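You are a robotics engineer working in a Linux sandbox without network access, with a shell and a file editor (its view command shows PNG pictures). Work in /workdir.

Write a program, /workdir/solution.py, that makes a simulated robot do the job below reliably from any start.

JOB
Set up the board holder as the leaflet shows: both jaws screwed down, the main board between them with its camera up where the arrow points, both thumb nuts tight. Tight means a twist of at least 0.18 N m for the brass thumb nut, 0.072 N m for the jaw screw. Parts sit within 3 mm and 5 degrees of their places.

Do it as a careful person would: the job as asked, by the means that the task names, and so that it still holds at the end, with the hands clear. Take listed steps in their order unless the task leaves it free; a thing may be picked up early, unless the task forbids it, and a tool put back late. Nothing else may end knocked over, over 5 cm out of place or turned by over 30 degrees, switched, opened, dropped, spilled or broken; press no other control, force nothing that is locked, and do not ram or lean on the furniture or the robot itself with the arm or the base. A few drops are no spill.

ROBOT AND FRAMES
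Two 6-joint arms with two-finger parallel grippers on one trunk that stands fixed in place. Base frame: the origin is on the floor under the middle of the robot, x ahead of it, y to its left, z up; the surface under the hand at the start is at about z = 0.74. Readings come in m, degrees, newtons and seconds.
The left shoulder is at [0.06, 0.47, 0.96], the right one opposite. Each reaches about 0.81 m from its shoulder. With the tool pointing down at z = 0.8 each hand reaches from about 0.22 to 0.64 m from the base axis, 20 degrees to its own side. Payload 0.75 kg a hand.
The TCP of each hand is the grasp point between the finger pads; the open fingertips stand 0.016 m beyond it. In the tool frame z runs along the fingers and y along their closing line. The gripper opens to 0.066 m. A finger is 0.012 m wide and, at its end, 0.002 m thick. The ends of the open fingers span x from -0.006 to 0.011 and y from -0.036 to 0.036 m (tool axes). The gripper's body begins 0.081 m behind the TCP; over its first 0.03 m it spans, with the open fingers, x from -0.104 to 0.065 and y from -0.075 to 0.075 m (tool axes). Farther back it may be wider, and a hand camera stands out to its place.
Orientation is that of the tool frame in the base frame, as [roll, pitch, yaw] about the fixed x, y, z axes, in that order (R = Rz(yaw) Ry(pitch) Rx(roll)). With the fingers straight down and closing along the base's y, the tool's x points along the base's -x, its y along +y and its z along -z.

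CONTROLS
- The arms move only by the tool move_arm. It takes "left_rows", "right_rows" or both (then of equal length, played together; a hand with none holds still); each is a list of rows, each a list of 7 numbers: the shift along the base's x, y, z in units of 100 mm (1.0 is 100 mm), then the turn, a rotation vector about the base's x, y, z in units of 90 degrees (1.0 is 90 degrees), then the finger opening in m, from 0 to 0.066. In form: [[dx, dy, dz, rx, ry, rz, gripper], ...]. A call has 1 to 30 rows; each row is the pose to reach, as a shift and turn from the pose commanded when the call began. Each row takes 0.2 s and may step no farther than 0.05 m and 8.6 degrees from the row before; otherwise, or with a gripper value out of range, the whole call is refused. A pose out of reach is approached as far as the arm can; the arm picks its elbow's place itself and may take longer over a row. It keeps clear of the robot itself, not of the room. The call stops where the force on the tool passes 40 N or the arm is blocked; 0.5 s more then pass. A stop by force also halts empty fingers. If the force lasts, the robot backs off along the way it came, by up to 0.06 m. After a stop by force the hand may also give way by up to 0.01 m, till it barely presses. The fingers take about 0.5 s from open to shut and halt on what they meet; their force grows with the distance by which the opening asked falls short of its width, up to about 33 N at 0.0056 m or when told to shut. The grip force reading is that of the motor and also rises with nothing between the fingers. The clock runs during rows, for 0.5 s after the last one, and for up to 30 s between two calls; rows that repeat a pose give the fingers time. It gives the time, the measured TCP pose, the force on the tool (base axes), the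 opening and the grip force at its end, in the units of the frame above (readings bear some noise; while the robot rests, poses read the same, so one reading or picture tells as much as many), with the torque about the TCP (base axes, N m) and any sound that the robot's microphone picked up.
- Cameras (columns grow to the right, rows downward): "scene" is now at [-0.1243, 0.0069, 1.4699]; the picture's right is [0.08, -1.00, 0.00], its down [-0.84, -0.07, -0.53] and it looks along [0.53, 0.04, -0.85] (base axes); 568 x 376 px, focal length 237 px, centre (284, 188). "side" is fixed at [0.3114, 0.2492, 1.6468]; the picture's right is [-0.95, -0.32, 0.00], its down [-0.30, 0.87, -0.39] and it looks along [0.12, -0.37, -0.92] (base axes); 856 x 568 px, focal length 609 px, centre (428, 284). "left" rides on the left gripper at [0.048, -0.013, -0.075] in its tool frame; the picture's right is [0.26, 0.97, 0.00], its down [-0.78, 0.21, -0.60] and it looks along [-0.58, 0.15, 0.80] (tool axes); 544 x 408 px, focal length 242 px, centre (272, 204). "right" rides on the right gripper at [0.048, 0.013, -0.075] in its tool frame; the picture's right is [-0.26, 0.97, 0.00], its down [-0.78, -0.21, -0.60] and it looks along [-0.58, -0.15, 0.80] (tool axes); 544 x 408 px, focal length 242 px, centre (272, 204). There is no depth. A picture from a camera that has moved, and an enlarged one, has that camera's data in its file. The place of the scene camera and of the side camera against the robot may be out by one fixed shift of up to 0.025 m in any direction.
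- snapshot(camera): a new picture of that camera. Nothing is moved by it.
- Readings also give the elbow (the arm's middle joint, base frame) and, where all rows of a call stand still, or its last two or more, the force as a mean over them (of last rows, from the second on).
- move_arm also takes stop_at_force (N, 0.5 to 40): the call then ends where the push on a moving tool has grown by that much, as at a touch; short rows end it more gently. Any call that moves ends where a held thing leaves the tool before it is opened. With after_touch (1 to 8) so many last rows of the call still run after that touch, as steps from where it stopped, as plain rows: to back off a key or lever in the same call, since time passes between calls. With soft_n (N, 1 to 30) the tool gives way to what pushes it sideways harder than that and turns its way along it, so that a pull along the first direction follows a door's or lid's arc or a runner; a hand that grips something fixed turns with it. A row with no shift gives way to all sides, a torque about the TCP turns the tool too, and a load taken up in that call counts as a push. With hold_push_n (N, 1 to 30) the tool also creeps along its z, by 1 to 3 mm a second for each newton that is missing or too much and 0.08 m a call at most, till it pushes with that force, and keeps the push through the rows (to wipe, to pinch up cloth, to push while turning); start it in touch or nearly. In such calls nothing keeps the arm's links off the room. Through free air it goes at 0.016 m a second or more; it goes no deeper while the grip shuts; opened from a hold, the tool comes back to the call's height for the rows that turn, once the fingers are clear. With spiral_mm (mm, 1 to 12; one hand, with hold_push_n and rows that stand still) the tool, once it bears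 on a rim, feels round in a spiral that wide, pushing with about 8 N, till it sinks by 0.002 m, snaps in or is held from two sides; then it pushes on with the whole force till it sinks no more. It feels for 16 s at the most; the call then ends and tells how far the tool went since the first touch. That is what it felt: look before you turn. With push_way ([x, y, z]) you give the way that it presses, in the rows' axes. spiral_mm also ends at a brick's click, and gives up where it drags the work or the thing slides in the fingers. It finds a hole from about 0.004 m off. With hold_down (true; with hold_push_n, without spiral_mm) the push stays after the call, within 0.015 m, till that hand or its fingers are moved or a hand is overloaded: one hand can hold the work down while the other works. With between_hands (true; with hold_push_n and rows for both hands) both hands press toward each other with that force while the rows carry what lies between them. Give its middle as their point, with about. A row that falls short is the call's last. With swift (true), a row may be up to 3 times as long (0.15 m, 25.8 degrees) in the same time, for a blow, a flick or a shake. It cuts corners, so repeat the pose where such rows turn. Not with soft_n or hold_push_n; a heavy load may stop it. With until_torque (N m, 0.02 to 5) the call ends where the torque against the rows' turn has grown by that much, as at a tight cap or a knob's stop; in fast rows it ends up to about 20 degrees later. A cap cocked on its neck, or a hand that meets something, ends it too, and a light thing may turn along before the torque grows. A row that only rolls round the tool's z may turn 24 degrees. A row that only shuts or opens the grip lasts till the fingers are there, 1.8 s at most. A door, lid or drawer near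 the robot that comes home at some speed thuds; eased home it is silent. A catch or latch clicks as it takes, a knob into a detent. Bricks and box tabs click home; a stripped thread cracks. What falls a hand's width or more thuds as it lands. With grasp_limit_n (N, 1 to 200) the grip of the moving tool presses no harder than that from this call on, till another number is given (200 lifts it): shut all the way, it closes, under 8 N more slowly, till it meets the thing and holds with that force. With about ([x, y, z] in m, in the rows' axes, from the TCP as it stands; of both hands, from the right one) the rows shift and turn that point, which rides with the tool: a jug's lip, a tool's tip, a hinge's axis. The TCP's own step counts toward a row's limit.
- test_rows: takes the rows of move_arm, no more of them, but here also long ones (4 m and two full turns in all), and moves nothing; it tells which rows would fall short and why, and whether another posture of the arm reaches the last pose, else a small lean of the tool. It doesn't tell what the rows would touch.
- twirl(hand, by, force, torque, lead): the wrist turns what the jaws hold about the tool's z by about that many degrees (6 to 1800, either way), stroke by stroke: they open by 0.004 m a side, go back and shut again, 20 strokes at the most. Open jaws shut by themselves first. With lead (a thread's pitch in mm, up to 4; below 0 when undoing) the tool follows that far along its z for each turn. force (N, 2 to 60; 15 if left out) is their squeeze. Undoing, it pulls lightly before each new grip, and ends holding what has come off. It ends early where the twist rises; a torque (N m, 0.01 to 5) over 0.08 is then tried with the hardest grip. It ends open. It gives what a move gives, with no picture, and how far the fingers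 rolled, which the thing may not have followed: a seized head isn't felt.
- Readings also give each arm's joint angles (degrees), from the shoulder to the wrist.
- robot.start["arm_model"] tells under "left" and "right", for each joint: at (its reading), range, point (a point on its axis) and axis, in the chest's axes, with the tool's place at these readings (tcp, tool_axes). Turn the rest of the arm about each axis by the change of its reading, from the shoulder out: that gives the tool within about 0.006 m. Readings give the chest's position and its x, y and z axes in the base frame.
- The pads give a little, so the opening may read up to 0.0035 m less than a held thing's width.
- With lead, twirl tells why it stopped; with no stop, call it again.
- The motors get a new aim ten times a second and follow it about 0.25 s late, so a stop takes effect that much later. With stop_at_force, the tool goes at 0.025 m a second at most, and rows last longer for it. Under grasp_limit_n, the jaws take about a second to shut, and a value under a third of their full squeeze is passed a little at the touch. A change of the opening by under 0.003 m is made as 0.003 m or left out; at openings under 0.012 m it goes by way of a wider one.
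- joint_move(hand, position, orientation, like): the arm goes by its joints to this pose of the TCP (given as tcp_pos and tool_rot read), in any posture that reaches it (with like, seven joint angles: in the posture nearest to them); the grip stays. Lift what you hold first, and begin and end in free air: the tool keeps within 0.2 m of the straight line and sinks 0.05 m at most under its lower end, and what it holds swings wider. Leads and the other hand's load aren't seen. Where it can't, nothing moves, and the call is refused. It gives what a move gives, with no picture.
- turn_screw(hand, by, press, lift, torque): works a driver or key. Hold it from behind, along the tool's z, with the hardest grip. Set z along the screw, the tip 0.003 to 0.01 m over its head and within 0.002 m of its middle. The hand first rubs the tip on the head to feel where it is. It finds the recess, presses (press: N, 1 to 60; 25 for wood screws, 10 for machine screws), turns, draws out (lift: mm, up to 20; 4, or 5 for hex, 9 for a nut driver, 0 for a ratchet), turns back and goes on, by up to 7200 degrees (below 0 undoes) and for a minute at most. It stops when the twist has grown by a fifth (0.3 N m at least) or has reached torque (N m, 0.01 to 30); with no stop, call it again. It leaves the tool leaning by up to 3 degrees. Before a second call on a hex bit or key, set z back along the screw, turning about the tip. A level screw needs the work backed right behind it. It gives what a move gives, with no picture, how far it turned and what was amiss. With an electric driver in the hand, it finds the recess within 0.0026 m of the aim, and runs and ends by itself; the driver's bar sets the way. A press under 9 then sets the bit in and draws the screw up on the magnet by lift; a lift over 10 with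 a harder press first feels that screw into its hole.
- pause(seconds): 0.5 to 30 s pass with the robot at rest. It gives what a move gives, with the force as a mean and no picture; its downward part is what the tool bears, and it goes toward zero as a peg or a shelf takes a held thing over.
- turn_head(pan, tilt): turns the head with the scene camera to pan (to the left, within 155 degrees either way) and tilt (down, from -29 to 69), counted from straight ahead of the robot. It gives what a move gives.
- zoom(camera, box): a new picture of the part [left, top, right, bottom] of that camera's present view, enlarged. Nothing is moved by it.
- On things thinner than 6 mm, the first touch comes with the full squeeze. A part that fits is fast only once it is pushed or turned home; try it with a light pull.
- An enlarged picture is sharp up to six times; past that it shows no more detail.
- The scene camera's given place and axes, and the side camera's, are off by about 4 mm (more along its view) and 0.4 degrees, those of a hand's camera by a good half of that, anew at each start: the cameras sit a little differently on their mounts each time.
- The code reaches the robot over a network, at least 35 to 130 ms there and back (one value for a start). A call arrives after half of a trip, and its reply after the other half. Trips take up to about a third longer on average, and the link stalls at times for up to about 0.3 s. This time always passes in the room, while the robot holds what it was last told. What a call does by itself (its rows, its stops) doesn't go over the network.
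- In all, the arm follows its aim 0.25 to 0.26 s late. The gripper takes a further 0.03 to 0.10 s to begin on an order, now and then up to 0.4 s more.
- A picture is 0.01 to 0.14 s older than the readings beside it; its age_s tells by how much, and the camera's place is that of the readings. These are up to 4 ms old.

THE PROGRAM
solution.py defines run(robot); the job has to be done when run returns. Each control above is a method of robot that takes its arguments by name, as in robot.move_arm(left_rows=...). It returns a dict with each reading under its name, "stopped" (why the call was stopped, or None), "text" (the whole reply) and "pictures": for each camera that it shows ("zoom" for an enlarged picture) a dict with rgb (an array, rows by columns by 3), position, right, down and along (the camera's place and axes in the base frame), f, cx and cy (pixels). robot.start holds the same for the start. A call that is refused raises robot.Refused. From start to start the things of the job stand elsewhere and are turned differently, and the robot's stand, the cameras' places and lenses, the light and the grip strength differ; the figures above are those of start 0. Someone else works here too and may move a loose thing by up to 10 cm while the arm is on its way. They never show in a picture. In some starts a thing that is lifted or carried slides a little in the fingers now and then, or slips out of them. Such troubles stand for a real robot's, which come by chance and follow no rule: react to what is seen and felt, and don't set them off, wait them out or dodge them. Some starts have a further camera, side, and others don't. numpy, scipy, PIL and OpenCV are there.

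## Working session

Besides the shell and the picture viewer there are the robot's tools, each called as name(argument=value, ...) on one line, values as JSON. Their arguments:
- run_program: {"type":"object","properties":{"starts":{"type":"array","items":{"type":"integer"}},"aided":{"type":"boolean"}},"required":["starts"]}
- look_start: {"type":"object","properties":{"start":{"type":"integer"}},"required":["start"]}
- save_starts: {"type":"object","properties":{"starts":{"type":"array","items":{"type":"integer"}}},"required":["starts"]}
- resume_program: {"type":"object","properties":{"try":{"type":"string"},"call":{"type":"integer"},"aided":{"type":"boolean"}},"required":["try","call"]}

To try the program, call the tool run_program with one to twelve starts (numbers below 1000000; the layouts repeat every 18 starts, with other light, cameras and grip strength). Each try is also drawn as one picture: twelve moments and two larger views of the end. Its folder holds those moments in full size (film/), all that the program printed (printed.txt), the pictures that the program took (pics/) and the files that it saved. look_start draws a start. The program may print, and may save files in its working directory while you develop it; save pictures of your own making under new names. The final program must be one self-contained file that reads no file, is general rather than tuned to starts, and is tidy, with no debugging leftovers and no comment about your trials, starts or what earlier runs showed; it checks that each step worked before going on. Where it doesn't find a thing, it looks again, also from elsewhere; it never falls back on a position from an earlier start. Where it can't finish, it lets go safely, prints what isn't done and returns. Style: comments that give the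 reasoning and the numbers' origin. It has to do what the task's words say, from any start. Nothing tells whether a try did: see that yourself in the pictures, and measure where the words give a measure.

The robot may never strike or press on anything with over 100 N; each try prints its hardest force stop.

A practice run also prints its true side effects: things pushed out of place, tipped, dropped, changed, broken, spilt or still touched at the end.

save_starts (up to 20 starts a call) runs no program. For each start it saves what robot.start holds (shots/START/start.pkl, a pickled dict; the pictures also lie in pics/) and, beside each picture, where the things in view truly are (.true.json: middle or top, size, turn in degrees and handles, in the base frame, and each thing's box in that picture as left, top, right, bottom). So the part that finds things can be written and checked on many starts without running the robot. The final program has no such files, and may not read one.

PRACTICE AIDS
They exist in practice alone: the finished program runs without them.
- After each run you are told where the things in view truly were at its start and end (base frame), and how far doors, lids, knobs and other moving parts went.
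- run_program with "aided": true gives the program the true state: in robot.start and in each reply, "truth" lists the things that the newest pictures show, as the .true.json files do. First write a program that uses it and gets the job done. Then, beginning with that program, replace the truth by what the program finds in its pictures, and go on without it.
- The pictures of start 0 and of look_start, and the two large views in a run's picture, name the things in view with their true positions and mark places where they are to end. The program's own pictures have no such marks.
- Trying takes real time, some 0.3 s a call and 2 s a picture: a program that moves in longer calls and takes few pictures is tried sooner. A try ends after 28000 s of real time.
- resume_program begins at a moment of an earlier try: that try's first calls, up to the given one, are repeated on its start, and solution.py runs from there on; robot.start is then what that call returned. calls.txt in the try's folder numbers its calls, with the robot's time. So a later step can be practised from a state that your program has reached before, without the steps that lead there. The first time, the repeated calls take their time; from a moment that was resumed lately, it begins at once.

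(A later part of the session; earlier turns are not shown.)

```bash
cd /workdir && cat src/c_parts.py src/d_arm.py
```

```text
# ----------------------------------------------------------------------------------------------
# The parts and the gripper, measured in close-ups. Each part stands on its own z = 0.
# ----------------------------------------------------------------------------------------------

TABLE = 740.0                  # height of the bench, from the task
PLATE, JAW_HIGH = 13.8, 12.0   # top of the holder's plate; thickness of a jaw
STUD_X, STUD_TOP, HOLE_X = 60.0, 41.0, 88.0
JAW_X = 69.0                   # a seated jaw's middle; its holes lie 9 inward and 19 outward of that
DECK = PLATE + JAW_HIGH        # what the board, the nuts and the screws' heads come to lie on
BRACKET = 4.0                  # height of the jaws' brackets
NUT_R, NUT_HIGH, NUT_START = 14.0, 13.0, 33.0   # it slides down its stud that far before it bites
SHANK, HEAD, SHANK_R, HEAD_R = 18.0, 4.0, 2.5, 4.5
BLOCK_HIGH, BLOCK_X, BLOCK_SEAT = 16.0, 18.0, 4.4   # the screws' tips stand that high in their block
REST_HIGH = 11.0               # a white block that the board may lie on or lean against
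TIP = np.array([2.5, 0.0, 16.0])   # midway between the fingertips, in the tool frame


def holder_shape():
    """The bolted base, with x along its arrow."""
    s = Shape("holder")
    s.solids.append(Solid(corners((-104, 104), (-45, 45), (0, PLATE))))
    for k in (1, -1):
        side, end = np.array([0, k, 0]), np.array([k, 0, 0])
        # The plate's far edge counts only from over 33 degrees up; lower, the rail hides it.
        for y, z, *edge in ((44.9, PLATE, side, DARK, unit(UP + 0.65 * side), side),
                            (44.9, 0, side - UP, DARK, side), (36.65, 17.8, side, LIGHT),
                            (32.4, 17.8, -side, LIGHT, UP, -side)):
            s.line((-97, k * y, z), (97, k * y, z), *edge, n=50)
        for y0, y1 in ((-45, -14), (14, 45)):
            s.line((k * 103.9, y0, PLATE), (k * 103.9, y1, PLATE), end, DARK, UP, end)
            s.line((k * 103.9, y0, 0), (k * 103.9, y1, 0), end - UP, DARK, end)
        s.solids.append(Solid(corners((-100, 100), (k * 32, k * 36.6), (PLATE, 17.8))))
        s.circle(k * HOLE_X, 0, PLATE, 2.72, DARK)
        s.post(k * STUD_X, 0, 3, PLATE + 2, STUD_TOP - 2, LIGHT, 8)
        s.circle(k * STUD_X, 0, STUD_TOP, 2, ANY, 10)
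        s.box(sorted((k * 103, k * 126)), (-12, 12), (0, 3), DARK, crease=None, foot=False, inset=2)
        s.circle(k * 116, 0, 6.4, 4.55, LIGHT)
    s.patch([(-13.6, -4.6), (0, -4.6), (0, -11), (13.85, 0), (0, 11), (0, 4.6), (-13.6, 4.6)], 14.1, WARM)
    s.patch([(82, -44.5), (98.7, -40.9), (82, -37.3)], 14.1, WARM)
    return s


def jaw_shape():
    """A jaw, with x from its brackets toward its screw hole."""
    s = Shape("jaw", 1.5)
    s.box((-29, 29), (-30, 30), (0, JAW_HIGH), BLUE)
    s.circle(STUD_X - JAW_X, 0, JAW_HIGH, 3.5, DARK, 20)
    s.circle(HOLE_X - JAW_X, 0, JAW_HIGH, 2.9, DARK, 20)
    for k in (1, -1):
        s.solids.append(Solid(corners((-26.5, -15), (k * 15.5, k * 27), (JAW_HIGH, JAW_HIGH + BRACKET))))
    return s


def board_shape():
    """The main board, with x toward its camera: the sheet, two shields, camera, chip and socket."""
    s = Shape("board", 1.5)
    s.box((-50, 50), (-22, 22), (0, 1), GREEN, crease=None, inset=3)
    for xs, ys, top, kind in (((-30, -8), (-16, 16), 2.4, BARE), ((-4, 14), (-1, 17), 2.4, BARE),
                              ((22, 38), (-8, 8), 4.2, DARK), ((-3, 9), (-17, -6), 1.8, DARK),
                              ((-41, -35), (-12, 12), 1.5, DARK)):
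        s.box(xs, ys, (1, top), kind, crease=None, foot=kind == DARK)
    return s


def nut_shape():
    s = Shape("thumb nut", rough=0.5)
    # The knurl's ribs reach the full radius; the rims average 0.42 less.
    s.rim(NUT_HIGH, NUT_R - 0.42, 1, WARM, ANY, 56)
    s.rim(0, NUT_R - 0.42, -1, WARM, None, 56)
    s.post(0, 0, NUT_R - 0.1, 0, NUT_HIGH, WARM, 6)
    s.circle(0, 0, NUT_HIGH, 3.28, ANY, 12)
    return s


def screw_shape():
    """A screw, standing on its tip. Bright steel mirrors its surroundings, so any edge counts."""
    s = Shape("screw", rough=0.15)
    s.post(0, 0, SHANK_R, 0.5, SHANK, ANY, 16)
    s.post(0, 0, HEAD_R, SHANK, SHANK + HEAD - 1, ANY, 3)
    s.rim(SHANK, HEAD_R, -1, ANY, None, 20)
    s.circle(0, 0, SHANK + HEAD - 1, HEAD_R, ANY, 20)   # the foot of the chamfer
    s.circle(0, 0, SHANK + HEAD, 3.65, ANY, 20)         # the flat top, round the recess
    s.circle(0, 0, SHANK + HEAD, 2.87, ANY, 20)
    s.rim(0.3, SHANK_R - 0.2, -1, ANY, None, 12)
    return s


def block_shape():
    s = Shape("block", 1.5)
    s.box((-35, 35), (-14, 14), (0, BLOCK_HIGH), LIGHT, foot=False)
    return s


def finger_corners(k, opening, z):
    """Section of a finger at z, down to 26 behind its tip. The pads toe in by 5.8 degrees."""
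    t = (TIP[2] - z) / 26
    xs, ys = (-2.5 - 9.45 * t, 7.5 + 4.65 * t), opening / 2 + np.array([-0.2 + 2.65 * t, 1.5 + 12.55 * t])
    return np.array([[xs[i], k * ys[j], z] for i, j in ((0, 0), (1, 0), (1, 1), (0, 1))])


def fingers_shape(opening):
    s = Shape()
    for k in (1, -1):
        tip, root = finger_corners(k, opening, TIP[2]), finger_corners(k, opening, -10)
        faces = unit(np.cross(np.roll(tip, -1, 0) - tip, root - tip))
        faces *= np.sign(((tip - np.r_[tip, root].mean(0)) * faces).sum(1))[:, None]
        for i in range(4):
            a, b = faces[i], faces[i - 1]
            s.line(tip[i], root[i], a + b, DARK, a, b, n=24)
            s.line(tip[i], root[i], a + b, DARK, b, a, n=24)
            s.line(tip[i], tip[(i + 1) % 4], UP + a, DARK, a, UP, n=3 if i % 2 else 10)
        s.solids.append(Solid(np.r_[tip, root]))
    return s


@functools.lru_cache(None)
def gripper(opening):
    """Fingers with their roots, rail, motor and the two camera housings, in the tool frame."""
    solids = []
    for k in (1, -1):
        ys = k * (opening / 2 + np.array([4.5, 26.5]))
        solids.append(Solid(np.r_[finger_corners(k, opening, TIP[2]), finger_corners(k, opening, -28)]))
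        solids.append(Solid(np.r_[finger_corners(k, opening, -26), corners((-28, 24), ys, (-36, -50)),
                                  corners((-20, 20), ys, (-72,))]))
    return solids + [Solid(corners(*box)) for box in (
        ((-24, 24), (-75, 75), (-98, -72)), ((-32, 32), (-30, 30), (-200, -98)),
        ((45, 65), (-24, 24), (-90, -68)), ((-104, -50), (-24, 24), (-125, -81)))]


HOLDER, JAW, BOARD, NUT, SCREW, BLOCK = (make() for make in (
    holder_shape, jaw_shape, board_shape, nut_shape, screw_shape, block_shape))
# ----------------------------------------------------------------------------------------------
# An arm: where its hand truly is, and how to get it somewhere in spite of the joints' friction
# ----------------------------------------------------------------------------------------------

JOINTS = [0, 1, 3, 4, 5, 6]   # of the seven readings, the third belongs to no joint
OPEN = 66.0
WRIST = np.array([0.0, 0.0, -200.0])   # where the wrist's axes meet, in the tool frame
STRAIGHTEST = 12.0                     # degrees of bend that the elbow always keeps


def short(value, enough, scale):
    """A cost that grows with the square of what a value lacks."""
    return (max(0.0, enough - value) / scale) ** 2


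def posture(heading, lean):
    """Tool axes for fingers that lean from straight down toward the heading and close across it."""
    return exp(UP * heading) @ exp([0, -lean, 0]) @ np.diag([-1.0, 1.0, -1.0])


def between(A, B, mm=30.0, degrees=7.0):
    """Poses along the straight way from A to B, without A."""
    d = gap(B, A)
    n = int(np.ceil(max(norm(d[:3]) / mm, deg(norm(d[3:])) / degrees, 1e-6)))
    return [nudge(A, d * (k + 1) / n) for k in range(n)]


class Arm:
    """The readings come from the motors and miss the true hand by some mm and degrees. A Kalman
    filter learns that from each picture of the holder. Its state: six joint offsets, the shoulder's
    mounting, the hand's mounting, and a remainder that holds only near the present posture."""

    PRIOR = np.r_[rad([2.0] * 6), 15, 15, 3, rad([0.7, 0.7, 1.5]), [2.0] * 3, rad([0.4] * 3),
                  0.5, 0.5, 0.8, rad([0.15] * 3)]

    def __init__(self, bench, side):
        self.bench, self.side, self.sign, start = bench, side, 1 if side == "left" else -1, bench.robot.start
        model, chest = start["arm_model"][side], np.array(start["chest position"])
        self.zero = rad(np.array(model["at"])[JOINTS])
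        self.limits = rad(np.array(model["range"])[JOINTS])
        self.points = (np.array(model["point"])[JOINTS] + chest) * 1000
        self.axes = unit(np.array(model["axis"])[JOINTS])
        self.end = frame(Rotation.from_matrix(np.array(model["tool_axes"]).T).as_matrix(),
                         (np.array(model["tcp"]) + chest) * 1000)
        self.shoulder = self.points[1]
        self.upper, self.fore = norm(self.points[2] - self.shoulder), norm(carry(self.end, WRIST) - self.points[2])
        self.crank = np.arccos(unit(self.points[2] - self.shoulder)[2]) - self.zero[1]   # of the upper arm
        self.x, self.P = np.zeros(24), np.diag(self.PRIOR ** 2)
        self.grip, self.opening, self.held, self.q, self.parked, self.calibrated = OPEN, OPEN, None, None, False, False
        self.read(start)
        self.goal, self.lag = self.q, np.zeros(6)   # the angles last asked for; the aim's lead on them
        self.commanded = posture(yaw_of(self.told) + np.pi, 0)   # the hands begin straight down
        self.lens = View(start["pictures"][side])
        self.eye = inv(self.told) @ self.lens.told   # the camera in the tool frame

    def chain(self, q):
        T, axes, points = np.eye(4), [], []
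        for axis, point, angle in zip(self.axes, self.points, q - self.zero):
            axes.append(T[:3, :3] @ axis)
            points.append(T[:3, :3] @ point + T[:3, 3])
            R = exp(axis * angle)
            T = T @ frame(R, point - R @ point)
        T = T @ self.end
        return T, np.c_[np.cross(axes, T[:3, 3] - points), axes].T

    def truly(self, q):
        T, J = self.chain(q + self.x[:6])
        return nudge(self.mount @ T @ self.hand, self.x[18:]), J

    def outline(self, T):
        """The joint angles for T in closed form, elbow up and wrist bent down; None if too far."""
        T = inv(self.mount) @ nudge(T, -self.x[18:]) @ inv(self.hand)
        x, y, z = carry(T, WRIST) - self.shoulder
        cosine = (x * x + y * y + z * z - self.upper ** 2 - self.fore ** 2) / (2 * self.upper * self.fore)
        if abs(cosine) > np.cos(rad(STRAIGHTEST)):
            return None
        waist, bend = np.arctan2(y, x), np.arccos(cosine)
        rise = np.arctan2(np.hypot(x, y), z) - np.arctan2(self.fore * np.sin(bend), self.upper + self.fore * cosine)
        M = (exp(UP * waist) @ exp([0, rise + bend, 0])).T @ T[:3, :3]
        way = self.axes[0, 2]
        return np.array([way * waist, rise - self.crank, bend + self.crank, way * np.arctan2(M[1, 2], M[0, 2]),
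                         np.arccos(np.clip(M[2, 2], -1, 1)), way * np.arctan2(M[2, 1], -M[2, 0])]) - self.x[:6]

    def strain(self, q):
        """What a posture costs: nothing well inside the arm's range, endless beyond it."""
        if q is None:
            return np.inf
        spare = deg(np.minimum(q - self.limits[:, 0], self.limits[:, 1] - q))
        bend, forearm, pitch = deg([q[2] + self.x[2] - self.crank, q[3], q[4]])
        if spare[1] < 0.8 or spare[3:].min() < 6 or pitch < 18 or abs(forearm) > 115:
            return np.inf
        return (short(spare[1], 7, 5) + short(spare[1], 3.8, 0.9) + short(spare[3:].min(), 20, 12)
                + short(bend, 36, 14) + short(pitch, 40, 16) + 0.5 * (forearm / 90) ** 2)

    @staticmethod
    def solve(forward, T, q):
        for _ in range(12):
            F, J = forward(q)
            miss = gap(T, F)
            if norm(miss[:3]) < 0.02 and norm(miss[3:]) < 1e-4:
                break
            step = np.linalg.lstsq(J, miss, rcond=1e-6)[0]
            q = q + step * min(1, 0.2 / np.abs(step).max())
        return q

    def joints(self, T):
        """The joint angles that truly put the hand at T; at the end of the reach it leans a little."""
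        tip = carry(T, TIP)
        axis = unit(np.cross(T[:3, 2], tip - self.shoulder))
        for lean in rad(np.arange(0, 8, 0.1)):
            leaning = swung(T, axis * lean, tip)
            q = self.outline(leaning)
            if q is not None and (np.abs(np.clip(q, *self.limits.T) - q) < 0.02).all():
                return self.solve(self.truly, leaning, q)
        raise Trouble("a pose is out of the %s arm's reach" % self.side)

    def read(self, reply):
        side = self.side
        self.width, self.squeeze = reply[side + "_gripper_width"] * 1000, reply[side + "_grasp_force"]
        self.twist = reply[side + "_wrist_torque"][2]
        told = frame(Rotation.from_euler("xyz", reply[side + "_tool_rot"], degrees=True).as_matrix(),
                     np.array(reply[side + "_tcp_pos"]) * 1000)
        # The pose is read more finely than the angles are, so the angles are taken from it.
        q = self.solve(self.chain, told, rad(np.array(reply[side + "_joint angles"])[JOINTS]))
        if self.q is not None:
            keep = np.exp(-deg(norm(q - self.q)) / 40)
            self.x[18:] *= keep
            self.P[18:] *= keep
            self.P[:, 18:] *= keep
            self.P[18:, 18:] += np.diag(self.PRIOR[18:] ** 2) * (1 - keep ** 2)
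        self.told, self.q = told, q
        self.update()

    def update(self):
        self.mount = nudge(shift(*self.shoulder), self.x[6:12]) @ shift(*-self.shoulder)
        self.hand = nudge(np.eye(4), self.x[12:18])
        self.pose = self.truly(self.q)[0]
        if self.held:
            self.held.pose = self.pose @ self.hold

    def sensitivity(self, point):
        """How the state moves and turns the hand, told about a point."""
        T, J = self.truly(self.q)
        H = np.hstack([J, about(self.shoulder, T[:3, 3]), np.kron(np.eye(2), T[:3, :3]), np.eye(6)])
        return about(T[:3, 3], point) @ H

    def learn(self, seen, place):
        """Takes in the fit of a thing whose place is known."""
        x0 = self.x.copy()
        for _ in range(2):
            camera = self.pose @ self.eye
            turn = np.kron(np.eye(2), camera[:3, :3])
            noise = turn @ np.linalg.inv(seen.info + spread(30, 0.5)) @ turn.T
            H = self.sensitivity(place[:3, 3])
            gain = self.P @ H.T @ np.linalg.inv(H @ self.P @ H.T + noise)
            self.x = x0 + gain @ (gap(place, camera @ seen.pose) + H @ (self.x - x0))
            self.update()
        self.P = self.P - gain @ H @ self.P

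    def play(self, q):
        """Friction holds a joint still while its aim moves within this half width, as measured by
        small steps to and fro. The shoulder's grows with the load, that is with the reach."""
        reach = norm((carry(self.chain(q)[0], WRIST) - self.shoulder)[:2])
        return rad([0.17, 0.00195 * reach, 0.4, 0.05, 0.15, 0.13])

    def send(self, aims, grips, **options):
        """Sends the motors' aims as rows, filled in so that none steps too far. Rows count from
        the commanded pose, which the hand sags from; that sag is kept, turning with the waist."""
        aim, steps = self.goal + self.lag, []
        start = last = frame(self.commanded, self.chain(aim)[0][:3, 3])
        sag, waist = log(self.commanded @ self.chain(aim)[0][:3, :3].T), aim[0]

        def command(q):
            return nudge(self.chain(q)[0], np.r_[0, 0, 0, exp(self.axes[0] * (q[0] - waist)) @ sag])

        for to, grip in zip(aims, np.broadcast_to(self.grip if grips is None else grips, len(aims))):
            d = gap(command(to), last)
            n = int(max(norm(d[:3]) / 45, deg(norm(d[3:])) / 8)) + 1
            steps += [(command(aim + (to - aim) * (k + 1) / n), grip) for k in range(n)]
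            aim, last = to, steps[-1][0]
        for k in range(0, len(steps), 30):
            rows = [[*(gap(T, start) / np.repeat([100, np.pi / 2], 3)), grip / 1000] for T, grip in steps[k:k + 30]]
            start, self.grip = steps[k:k + 30][-1]
            reply = self.bench.call("move_arm", **{self.side + "_rows": np.array(rows).tolist()}, **options)
            self.commanded = (self.told if reply["stopped"] else start)[:3, :3]
            if reply["stopped"]:
                break
        return reply

    def drive(self, angles, grips=None, pressing=False, **options):
        """One call through these joint angles. A joint that turns back has its aim taken across its
        play. In free air the move starts from where the arm is; when pressing, from where it was
        last sent, since what it falls short by is then the push."""
        if not pressing:
            self.goal = self.q
        q, lag, aims = self.goal, self.lag, []
        for to in angles:
            moves = ((to - q) * lag > 0) | (np.abs(to - q) > rad([0.03, 0.08, 0.1, 0.1, 0.1, 0.1]))
            lag = np.where(moves, np.sign(to - q) * self.play(to), lag)
            if not aims and abs(lag[1] - self.lag[1]) > rad(0.3):   # the shoulder would set off late
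                aims.append(q + np.r_[self.lag[0], lag[1], self.lag[2:]])
            q = np.where(moves, to, q)
            aims.append(q + lag)
        reply = self.send(aims, grips, **options)
        self.goal, self.lag = (self.q, 0 * lag) if reply["stopped"] else (q, lag)
        return reply

    def pinch(self, grip, **options):
        """Only the fingers move; such a row lasts till they are there."""
        return self.send([self.goal + self.lag], grip, **options)

    def ease(self):
        """Takes the push away, so that the hand doesn't spring when it lets go."""
        self.send([self.q], None)
        self.goal, self.lag = self.q, 0 * self.lag

    def follow(self, poses, grips=None, pressing=False, **options):
        return self.drive([self.joints(T) for T in poses], grips, pressing, **options)

    def go(self, *stations, grip=None, pressing=False, **options):
        poses = [self.truly(self.goal)[0] if pressing else self.pose]
        for T in stations:
            poses += between(poses[-1], T)
        return self.follow(poses[1:], grip, pressing, **options)

    def levers(self, point):
        """How each joint moves a point of the tool; and how far it goes aside with each mm that the
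        shoulder alone lifts it."""
        T, J = self.truly(self.q)
        J = (about(T[:3, 3], carry(T, point)) @ J)[:3]
        return J, J[:2, 1] / J[2, 1]

    def step(self, point, up, aside=(0, 0)):
        """Shifts the aim of a point of the tool, whether or not it has followed so far: up by the
        shoulder alone, aside by the wrist alone. In a straight step the wrist would swing out
        wherever the shoulder sticks or something is in the way."""
        J, slant = self.levers(point)
        W = J[:2, 3:5] - np.outer(slant, J[2, 3:5])
        wrist = np.linalg.solve(W.T @ W + 900 * np.eye(2), W.T @ aside)
        return self.drive([self.goal + np.r_[0, up / J[2, 1], 0, wrist, 0]], pressing=True)
```

```bash
cd /workdir && cat src/e_bench.py src/f_survey.py
```

```text
# ----------------------------------------------------------------------------------------------
# The bench: what lies where, and looking at it
# ----------------------------------------------------------------------------------------------

AGREE = 0.68   # share of a shape's edges that must show; a right fit has 0.75 to 1, a wrong one 0.5


class Thing:
    def __init__(self, shape, pose, base=None):
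        self.shape, self.pose, self.base = shape, pose, base   # base: the thing that it stands in

    @property
    def middle(self):
        return carry(self.pose, self.shape.solids[0].middle)


def reaches(view, mm, distance):
    """Shrinking searches, in pixels, that begin with so many mm at this distance."""
    first = max(4.0, mm * view.f / distance)
    return np.geomspace(first, 2, int(np.log2(first)) + 2).round()


def zoom_box(lens, P, size):
    """The box of a picture that holds so many mm round P (camera axes); None for all of it."""
    scale = np.clip(lens.size[1] / lens.f * P[2] / size, 1, 6)
    half = lens.size / scale / 2
    middle = np.clip(lens.pixel(P), half, lens.size - half)
    return np.r_[middle - half, middle + half].round().astype(int).tolist() if scale > 1.15 else None


class Bench:
    def __init__(self, robot):
        self.robot, self.holder = robot, None
        self.fitted, self.loose, self.clutter = [], [], []   # on the holder; to be fetched; in the way
        self.arms = [Arm(self, side) for side in ("left", "right")]
        self.head, self.head_shift = None, np.eye(4)

    @property
    def things(self):
        return [self.holder] * bool(self.holder) + self.fitted + self.loose + self.clutter

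    def mounted(self, thing):
        return thing.base in [self.holder, *self.fitted]

    def call(self, control, **arguments):
        try:
            reply = getattr(self.robot, control)(**arguments)
        except self.robot.Refused as refusal:
            raise Trouble("a call was refused: %s" % refusal) from None
        for arm in self.arms if "left_tcp_pos" in reply else ():
            arm.read(reply)
        return reply

    def shoot(self, camera, box):
        if box is None:
            return View(self.call("snapshot", camera=camera)["pictures"][camera])
        return View(self.call("zoom", camera=camera, box=box)["pictures"]["zoom"])

    def picture(self, arm, point=None, size=0.0):
        """What a hand's camera sees (or without arm, the head's), enlarged round the point."""
        if arm is None:
            P = carry(inv(self.head_shift @ self.head.told), point)
            view = self.shoot("scene", zoom_box(self.head, P, size))
            view.told = self.head_shift @ view.told
            return view
        view = self.shoot(arm.side, None if point is None else
                          zoom_box(arm.lens, carry(inv(arm.pose @ arm.eye), point), size))
        view.arm = arm
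        view.blockers = [(solid, inv(arm.eye), 0.5) for solid in gripper(round(arm.width))[:4]]
        return view

    def hiders(self, view, but):
        back = inv(view.camera)
        return [(solid, back @ thing.pose, 1.2) for thing in [self.holder, *self.fitted, *self.loose]
                if thing and thing is not but for solid in thing.shape.solids]

    def register(self, view, span=0):
        """Fits the holder in a hand's picture and teaches the arm by it. Tells whether it fitted."""
        arm, place = view.arm, self.holder.pose
        guess, hiders = inv(view.camera) @ place, self.hiders(view, self.holder)
        H = np.kron(np.eye(2), view.camera[:3, :3].T) @ arm.sensitivity(place[:3, 3])
        prior = guess, np.linalg.inv(4 * H @ arm.P @ H.T)
        if span:
            seen = seek(view, HOLDER, guess, span, prior, hiders)
        else:
            seen = fit(view, HOLDER, guess, reaches(view, 3.0, 110), prior, hiders)
        good = seen.share > AGREE and seen.count > (50 if span else 25)
        if good:
            arm.learn(seen, place)
        return good

    def match(self, view, thing, mm, turn, wide=0.0, axes=None, pose=None):
        """Fits a thing that lies within about so many mm and radians, along and about these axes,
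        of where it is thought to be; with wide, it is first sought that many mm around."""
        back, pose = inv(view.camera), thing.pose if pose is None else pose
        guess, hiders = back @ pose, self.hiders(view, thing)
        axes = back @ (shift(*pose[:3, 3]) if axes is None else axes)
        lever = about(guess[:3, 3], axes[:3, 3])
        prior, distance = (guess, lever.T @ spread(mm, turn, axes[:3, :3]) @ lever), max(guess[2, 3], 60)
        if wide:
            seen = seek(view, thing.shape, guess, min(120, wide * view.f / distance), prior, hiders)
        else:
            seen = fit(view, thing.shape, guess, reaches(view, 1.5 * np.max(mm), distance), prior, hiders)
        seen.view, seen.place, seen.good = view, view.camera @ seen.pose, seen.share > AGREE and seen.count > 20
        return seen

    def relocate(self, thing, pose):
        """Moves a thing, and with it what stands in it."""
        for other in self.loose:
            if other.base is thing:
                other.pose = pose @ inv(thing.pose) @ other.pose
        thing.pose = pose

    def recognise(self, view, thing, guesses, mm, turn, axes=None):
        """The best fit from several guesses at a thing's pose."""
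        return max((self.match(view, thing, mm, turn, axes=axes, pose=guess) for guess in guesses), key=Fit.worth)
# ----------------------------------------------------------------------------------------------
# The survey: coloured patches in a view from above, each checked by fitting its shape
# ----------------------------------------------------------------------------------------------

AREA = (150.0, 950.0), (-560.0, 480.0)   # the bench in front of the robot, in x and y
CELL = 2.0                               # mm a pixel of the chart
LEAFLET_LEAN, LEAFLET_HIGH = rad(25), 310.0
COUNT = {JAW: 2, SCREW: 2, BOARD: 1, NUT: 2, BLOCK: 1}
LYING = np.arctan((HEAD_R - SHANK_R) / SHANK)   # a lying screw rests on its head's rim and its tip


def disc(mm):
    return cv2.getStructuringElement(cv2.MORPH_ELLIPSE, (2 * round(mm / CELL) + 1,) * 2)


def opened(mask, mm):
    return cv2.morphologyEx(mask.astype(np.uint8), cv2.MORPH_OPEN, disc(mm)) > 0


def prism(xy, high):
    s = Shape()
    hull = np.float32([xy - 1, xy + 1, xy + (1, -1)]).reshape(-1, 2)
    s.solids.append(Solid([[*p, z] for p in cv2.boxPoints(cv2.minAreaRect(hull)) for z in (TABLE, TABLE + high)]))
    return Thing(s, np.eye(4))


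def cast(eye, points, z):
    """Where points appear on the level z to an eye."""
    return eye[:2] + (points[:, :2] - eye[:2]) * (eye[2] - z) / np.maximum(eye[2] - points[:, 2:], 30)


def lying(x, y, toward, z=TABLE + 3.7):
    """The pose of a screw that lies with its middle at x, y and its head toward this bearing."""
    return flat(x, y, z, toward) @ frame(exp([0, np.pi / 2 - LYING, 0])) @ shift(z=-(SHANK + HEAD) / 2)


class Chart:
    """A picture redrawn as from straight above. Its colours are counted against the grey mat's,
    fitted as a smooth surface, so that neither the light nor the camera's colour cast matters."""

    def __init__(self, view):
        self.view, self.level, self.covers = view, TABLE + 6, []
        x, y = np.meshgrid(*(np.arange(*ends, CELL) for ends in AREA))
        P = carry(inv(view.camera), np.stack([x, y, 0 * x + self.level], -1))
        self.open = view.shows(P.reshape(-1, 3)).reshape(x.shape)
        shade = np.log(view.colour(view.pixel(P)) + 8)
        u, v = (x - 500) / 400, y / 400
        terms = np.stack([u ** 0, u, v, u * u, u * v, v * v], -1)
        mat = np.median(shade[self.open & (np.abs(x - 460) < 130) & (np.abs(y + 30) < 330)], 0) + 0 * shade
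        for near in (0.16, 0.12, 0.1, 0.1):
            bare = self.largest(self.open & (norm(shade - mat, axis=-1) < near * np.sqrt(3))
                                & (np.ptp(shade - mat, axis=-1) < 0.1))
            mat = terms @ np.linalg.lstsq(terms[bare][::7], shade[bare][::7], rcond=None)[0]
        self.mat = np.zeros(x.shape, np.uint8)
        cv2.fillConvexPoly(self.mat, cv2.convexHull(np.argwhere(bare)[:, ::-1].astype(np.int32)), 1)
        ratio, inside = np.exp(shade - mat), cv2.erode(self.mat, disc(4)) > 0
        r, g, b = np.moveaxis(ratio / ratio.sum(-1, keepdims=True), -1, 0)
        self.light = light = ratio.mean(-1).astype(np.float32)
        self.gold = (r - b > 0.2) & (g - b > 0.1) & (cv2.dilate(self.mat, disc(60)) > 0)
        self.blue, self.green, self.red, self.white, self.dark = (mask & inside for mask in (
            b - r > 0.2, (2 * g - r - b > 0.13) & (g > b), (r - g > 0.2) & (g - b < 0.1),
            (light > 1.08) & (np.abs(r - b) < 0.1), light < 0.62))
        self.glint = np.abs(light - cv2.medianBlur(cv2.medianBlur(light, 5), 5)) * inside

    @staticmethod
    def largest(mask):
        _, labels, stats, _ = cv2.connectedComponentsWithStats(opened(mask, 4).astype(np.uint8))
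        if len(stats) < 2:
            raise Trouble("the mat isn't in view")
        return labels == 1 + stats[1:, cv2.CC_STAT_AREA].argmax()

    @staticmethod
    def cells(xy):
        """The rows and columns of points of the chart."""
        return tuple(((xy - [AREA[0][0], AREA[1][0]]) / CELL).round().astype(np.int32).T[::-1])

    def patches(self, mask, least, most, close=0.0, upon=()):
        """The x, y of the pixels of each patch with an area in this range, the largest first. What
        known things cover is left out, but for those that a part may lie upon."""
        for thing, covered in self.covers:
            mask = mask if thing in upon else mask & ~covered
        mask = cv2.morphologyEx((mask & self.open).astype(np.uint8), cv2.MORPH_CLOSE, disc(close))
        _, labels, stats, _ = cv2.connectedComponentsWithStats(mask)
        areas = stats[:, cv2.CC_STAT_AREA] * CELL ** 2
        return [np.argwhere(labels == k)[:, ::-1] * CELL + [AREA[0][0], AREA[1][0]]
                for k in np.argsort(-areas) if k and least < areas[k] < most]

    def raised(self, xy, z):
        """Where points of the chart truly are if they lie at the height z."""
        eye = self.view.camera[:3, 3]
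        return eye[:2] + (xy - eye[:2]) * (eye[2] - z) / (eye[2] - self.level)

    def cover(self, thing, margin):
        """Takes what a known thing hides out of the search."""
        mask = np.zeros(self.open.shape, np.uint8)
        for solid in thing.shape.solids:
            xy = cast(self.view.camera[:3, 3], carry(thing.pose, solid.points), self.level)
            cv2.fillConvexPoly(mask, cv2.convexHull(np.column_stack(self.cells(xy)[::-1])), 1)
        self.covers.append((thing, cv2.dilate(mask, disc(margin)) > 0))


def extent(xy):
    """The middle of a patch and the bearing of its long sides."""
    box = cv2.boxPoints(cv2.minAreaRect(xy.astype(np.float32)))
    along = max(box[1] - box[0], box[2] - box[1], key=norm)
    return box.mean(0), np.arctan2(along[1], along[0])


class Surveyor(Bench):
    def __init__(self, robot):
        super().__init__(robot)
        self.leaflet = self.chart = None
        self.before = {}   # for each shape, the head's chart from before such a part was first lifted
        self.doubts = []   # where finds have come to nothing in the present step

    def trusted(self, thing):
        return sum(norm(thing.middle - point) < 15 for point in self.doubts) < 2

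    def overview(self, pan, tilt):
        self.call("turn_head", pan=pan, tilt=tilt)
        self.head = self.shoot("scene", None)
        return Chart(self.picture(None, np.array([450, -40, TABLE]), 700))

    def find_holder(self, chart):
        """The holder is the dark plate with an orange arrow on it. Its fit also tells how far the
        head's camera is off in height; its place then defines the frame that all else goes by."""
        around = cv2.blur(chart.dark.astype(np.float32), (30, 30)) > 0.5
        for xy in chart.patches(chart.gold & around, 120, 700):
            x, y = chart.raised(xy.mean(0), TABLE + PLATE)
            holder, view = Thing(HOLDER, None), self.picture(None, np.array([x, y, TABLE]), 220)
            guesses = [flat(x, y, TABLE, yaw) for yaw in rad(np.arange(0, 360, 10))]
            seen = self.recognise(view, holder, guesses, (10, 10, 15), (0.007, 0.007, 0.1))
            if seen.good:
                self.head_shift = shift(z=TABLE - seen.place[2, 3]) @ self.head_shift
                self.holder = Thing(HOLDER, flat(*seen.place[:2, 3], TABLE, yaw_of(seen.place)))
                return True
        return False

    def find_leaflet(self, chart):
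        """The leaflet is the big white patch behind the holder; its near edge stands on the bench."""
        for xy in chart.patches(opened(chart.white, 2), 1e4, 1e6, 6):
            hull = cv2.approxPolyDP(cv2.convexHull(xy.astype(np.float32)), 6, True)[:, 0]
            a, b = max(zip(hull, np.roll(hull, -1, 0)), key=lambda e: e[0][1] - e[1][1] - abs(e[0][0] - e[1][0]))
            a, b = chart.raised(np.array([a, b]), TABLE)
            if norm(a - b) > 150 and abs((a + b)[1] / 2 - self.holder.pose[1, 3]) < 250:
                s, half = Shape(), norm(a - b) / 2 + 5
                back, top = LEAFLET_HIGH * np.sin(LEAFLET_LEAN), LEAFLET_HIGH * np.cos(LEAFLET_LEAN)
                s.solids.append(Solid([[x, y, z] for x, z in ((-3, 0), (back, top), (back + 40, 0)) for y in (-half, half)]))
                self.leaflet = Thing(s, flat(*(a + b) / 2, TABLE, np.arctan2(b[0] - a[0], a[1] - b[1])))
                return True
        return False

    def silhouette(self, view, thing, span):
        """Seeks a lying screw within span mm. Its edges hardly show against the grey, but it is
        rough with thread and highlights where the mat and its shadows are smooth."""
        middle, eye = carry(thing.pose, UP * (SHANK + HEAD) / 2), view.camera[:3, 3]
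        cell = max(0.3, 0.8 * norm(middle - eye) / view.f)
        n, steps = round(20 / cell), np.arange(-span - 20, span + 20, cell)
        x, y = np.meshgrid(middle[0] + steps, middle[1] + steps)
        P = carry(inv(view.camera), np.stack([x, y, 0 * x + middle[2]], -1))
        shown = view.shows(P.reshape(-1, 3), self.hiders(view, thing)).reshape(x.shape)
        shown = cv2.erode(shown.astype(np.uint8), np.ones((5, 5))) > 0
        light = np.log(view.colour(view.pixel(P)).sum(-1) + 60)
        levels = np.clip((light - 4.5) * 110, 0, 255).astype(np.uint8)
        # Of the two measures, the median's is blind to straight edges and the mean's to broad patches.
        detail = np.minimum(*(cv2.GaussianBlur(np.abs(rest), (0, 0), 0.8) for rest in (
            light - cv2.GaussianBlur(light, (0, 0), 1.0), (levels - 1.0 * cv2.medianBlur(levels, 7)) / 110)))
        grain = 2 * np.median(detail)
        detail = cv2.morphologyEx(detail, cv2.MORPH_CLOSE, np.ones((5, 5)))
        rough = np.float32((np.clip((detail - grain - 0.003) / (grain + 0.004), 0, 1) - 0.5) * shown)
        fits = []
        for yaw in rad(np.arange(0, 360, 5)):
            inside = np.zeros((2 * n + 1,) * 2, np.uint8)
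            for solid in SCREW.solids:
                xy = cast(eye, carry(lying(*middle[:2], yaw, middle[2]), solid.points), middle[2]) - middle[:2]
                cv2.fillConvexPoly(inside, cv2.convexHull(np.int32(xy / cell + n + 0.5)), 1)
            inside = cv2.dilate(inside, np.ones((3, 3)))
            around = cv2.dilate(inside, disc(3 * CELL / cell))
            _, score, _, (column, row) = cv2.minMaxLoc(
                cv2.matchTemplate(rough, np.float32((4.0 * inside - 2.0 * around) / around.sum()), cv2.TM_CCORR))
            fits.append(Fit(lying(x[0, column + n], y[row + n, 0], yaw, middle[2]), share=score))
        seen = max(fits, key=lambda seen: seen.share)
        seen.view, seen.place, seen.good = view, seen.pose, seen.share > 0.6
        return seen

    @staticmethod
    def guesses(shape, chart, xy):
        """Poses to start a fit from, for a patch; and by how many mm and radians they may be off."""
        middle, bearing = extent(xy)
        x, y = chart.raised(middle, TABLE + (4 if shape is SCREW else shape.solids[0].middle[2]))
        round_about, level = rad(np.arange(0, 360, 15)), ((5, 5, 2), (0.01, 0.01, 0.15))
        if shape is JAW:
            return [flat(x, y, TABLE, yaw) for yaw in round_about], *level
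        if shape is BOARD:   # flat on the mat, on its rest, or propped up against that
            return [flat(*chart.raised(middle, TABLE + z), TABLE + z, bearing + yaw) @ frame(exp([rad(roll), 0, 0]))
                    for yaw in (0, np.pi) for z, roll in ((0, 0), (REST_HIGH, 0), (7, 17), (7, -17))], (6, 6, 4), (0.15,) * 3
        if shape is SCREW:
            return [lying(x, y, bearing)], *level
        return [flat(x + dx, y, TABLE, bearing + yaw) for dx in (-5, 0, 5)
                for yaw in ((-0.15, 0, 0.15) if shape is BLOCK else (0,))], *level

    def tumbles(self, shape, chart, xy):
        """The same for a part that has fallen on or against the holder."""
        middle, centre = extent(xy)[0], shape.solids[0].middle
        half = 3.7 if shape is SCREW else centre[2]
        for z in np.arange(TABLE + DECK + 12, TABLE + half, -1):   # along the ray till it would rest on something
            point = np.r_[chart.raised(middle, z), z]
            if any(solid.distance(carry(inv(thing.pose), point)) < half
                   for thing in [self.holder, *self.fitted] for solid in thing.shape.solids[:1]):
                break
        if shape is SCREW:   # lying there, or else standing in a hole close by
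            holes = [self.holder.pose @ shift(x, 0, PLATE - 0.8) for x in (-HOLE_X, HOLE_X)]
            return [lying(*point[:2], 0, z + 0.5)] + [hole for hole in holes if norm((hole[:3, 3] - point)[:2]) < 15], 1, 0.02
        yaws = (0,) if shape is NUT else rad(np.arange(0, 360, 15))
        tilts = np.vstack([ring(0, 0, 0, rad(tilt), n) for tilt, n in ((0, 1), (15, 5), (32, 8))])
        return [frame(exp(tilt) @ exp(UP * yaw), point) @ shift(*-centre) for yaw in yaws for tilt in tilts], 6, (0.2,) * 3

    def identify(self, chart, shape, patches, wanted, fallen):
        """Looks closely at each patch; the best fits join the loose things."""
        found = []
        for xy in patches if wanted > 0 else ():
            guesses, mm, turn = (self.tumbles if fallen else self.guesses)(shape, chart, xy)
            thing = Thing(shape, guesses[0], self.holder if fallen else None)
            view = self.picture(chart.view.arm, thing.middle, 150)
            seen = self.recognise(view, thing, guesses[-1:] if shape is SCREW else guesses, mm, turn)
            if shape is SCREW and not (seen.good and tilt_of(seen.place) < 0.2):
                seen = self.silhouette(view, thing, 8)
            thing.pose = seen.place if fallen else self.grounded(seen, shape)
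            filled = self.holes(view, thing) if shape is BLOCK else []
            if seen.share > 0.6 and filled is not None:
                found.append((seen.share, thing, filled))
        for _, thing, filled in sorted(found, key=lambda entry: -entry[0]):
            if wanted and all(norm(thing.middle - other.middle) > 8 for other in self.loose if other.shape is shape):
                self.loose += [thing] + [Thing(SCREW, thing.pose @ shift(x, 0, BLOCK_SEAT), thing) for x in filled]
                chart.cover(thing, 3)
                wanted -= self.trusted(thing)

    @staticmethod
    def grounded(seen, shape):
        """A fit is least sure of the distance: a part on the mat is slid along the line of sight till
        it touches the mat. Only the board may lie higher, on its rest."""
        ray = seen.place[:3, 3] - seen.view.camera[:3, 3]
        low = lowest(shape.solids, seen.place) - TABLE
        floor = REST_HIGH * (shape is BOARD and low > REST_HIGH / 2 and tilt_of(seen.place) < 0.07)
        return shift(*ray * (floor - low) / ray[2]) @ seen.place

    @staticmethod
    def holes(view, block):
        """Which of the block's holes have a screw; None if it has no holes, as the board's rest."""
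        def light(x, z):
            P = np.vstack([ring(x, 0, z, r) for r in (0.7, 2, 3.3)])
            return view.colour(view.pixel(carry(inv(view.camera) @ block.pose, P))[None]).sum(-1)
        white, places = np.median(light(0, BLOCK_HIGH)), (-BLOCK_X, BLOCK_X)
        if all(light(x, BLOCK_HIGH).min() < 0.7 * white for x in places):
            return [x for x in places if (light(x, BLOCK_SEAT + SHANK + HEAD) < 0.8 * white).mean() > 0.2]

    def search(self, chart, shape, fallen=False):
        """Looks for the missing parts of a shape among the patches of their colour and size (in mm2)."""
        upon = [thing for thing in [self.holder, *self.fitted] if thing.shape is not shape] * fallen
        if shape is SCREW:   # a lying one: anything small that stands out from the mat, or is new on the holder
            if fallen and norm(gap(chart.view.camera, self.before[SCREW].view.camera)[3:]) > rad(2):
                return
            odd = np.abs(chart.light - self.before[SCREW].light) if fallen else chart.glint
            patches = [xy for xy in chart.patches(odd > 0.09, 16, 500, 4, upon) if np.ptp(xy, axis=0).max() < 36]
            patches.sort(key=lambda xy: -odd[chart.cells(xy)].sum())
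        else:   # the board's green is cut up by its shields, so wider gaps are closed
            patches = chart.patches(*{JAW: (chart.blue, 1200, 6000, 6), NUT: (chart.gold, 250, 1500, 2),
                                      BOARD: (chart.green, 1000, 7000, 18), BLOCK: (chart.white, 900, 4500, 6)}[shape], upon)
        missing = COUNT[shape] - sum(thing.shape is shape and self.trusted(thing) for thing in self.fitted + self.loose)
        self.identify(chart, shape, patches[:4], missing, fallen)

    def survey(self, chart):
        """Finds the loose parts anew, and what else lies about."""
        self.loose = [thing for thing in self.loose if self.mounted(thing) and self.trusted(thing)]
        self.clutter, self.chart = [self.leaflet], chart
        for thing in self.things:
            chart.cover(thing, 3)
        for shape in (JAW, NUT, BOARD, BLOCK):
            self.search(chart, shape)
        # The driver stays where it is: a red and black handle 34 thick, with a bright shaft.
        thick = opened(chart.red | chart.dark, 6)
        for xy in chart.patches(chart.red | chart.dark | (chart.glint > 0.12), 900, 6000, 4):
            cells, xy = chart.cells(xy), chart.raised(xy, TABLE + 17)
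            if chart.red[cells].any() and thick[cells].any():
                self.clutter += [prism(xy[thick[cells]], 34), prism(xy, 19)]
        self.clutter += [prism(xy, 11) for xy in chart.patches(chart.white, 150, 3000, 4)]
        for thing in self.clutter:
            chart.cover(thing, 3)
        self.search(chart, SCREW)
```

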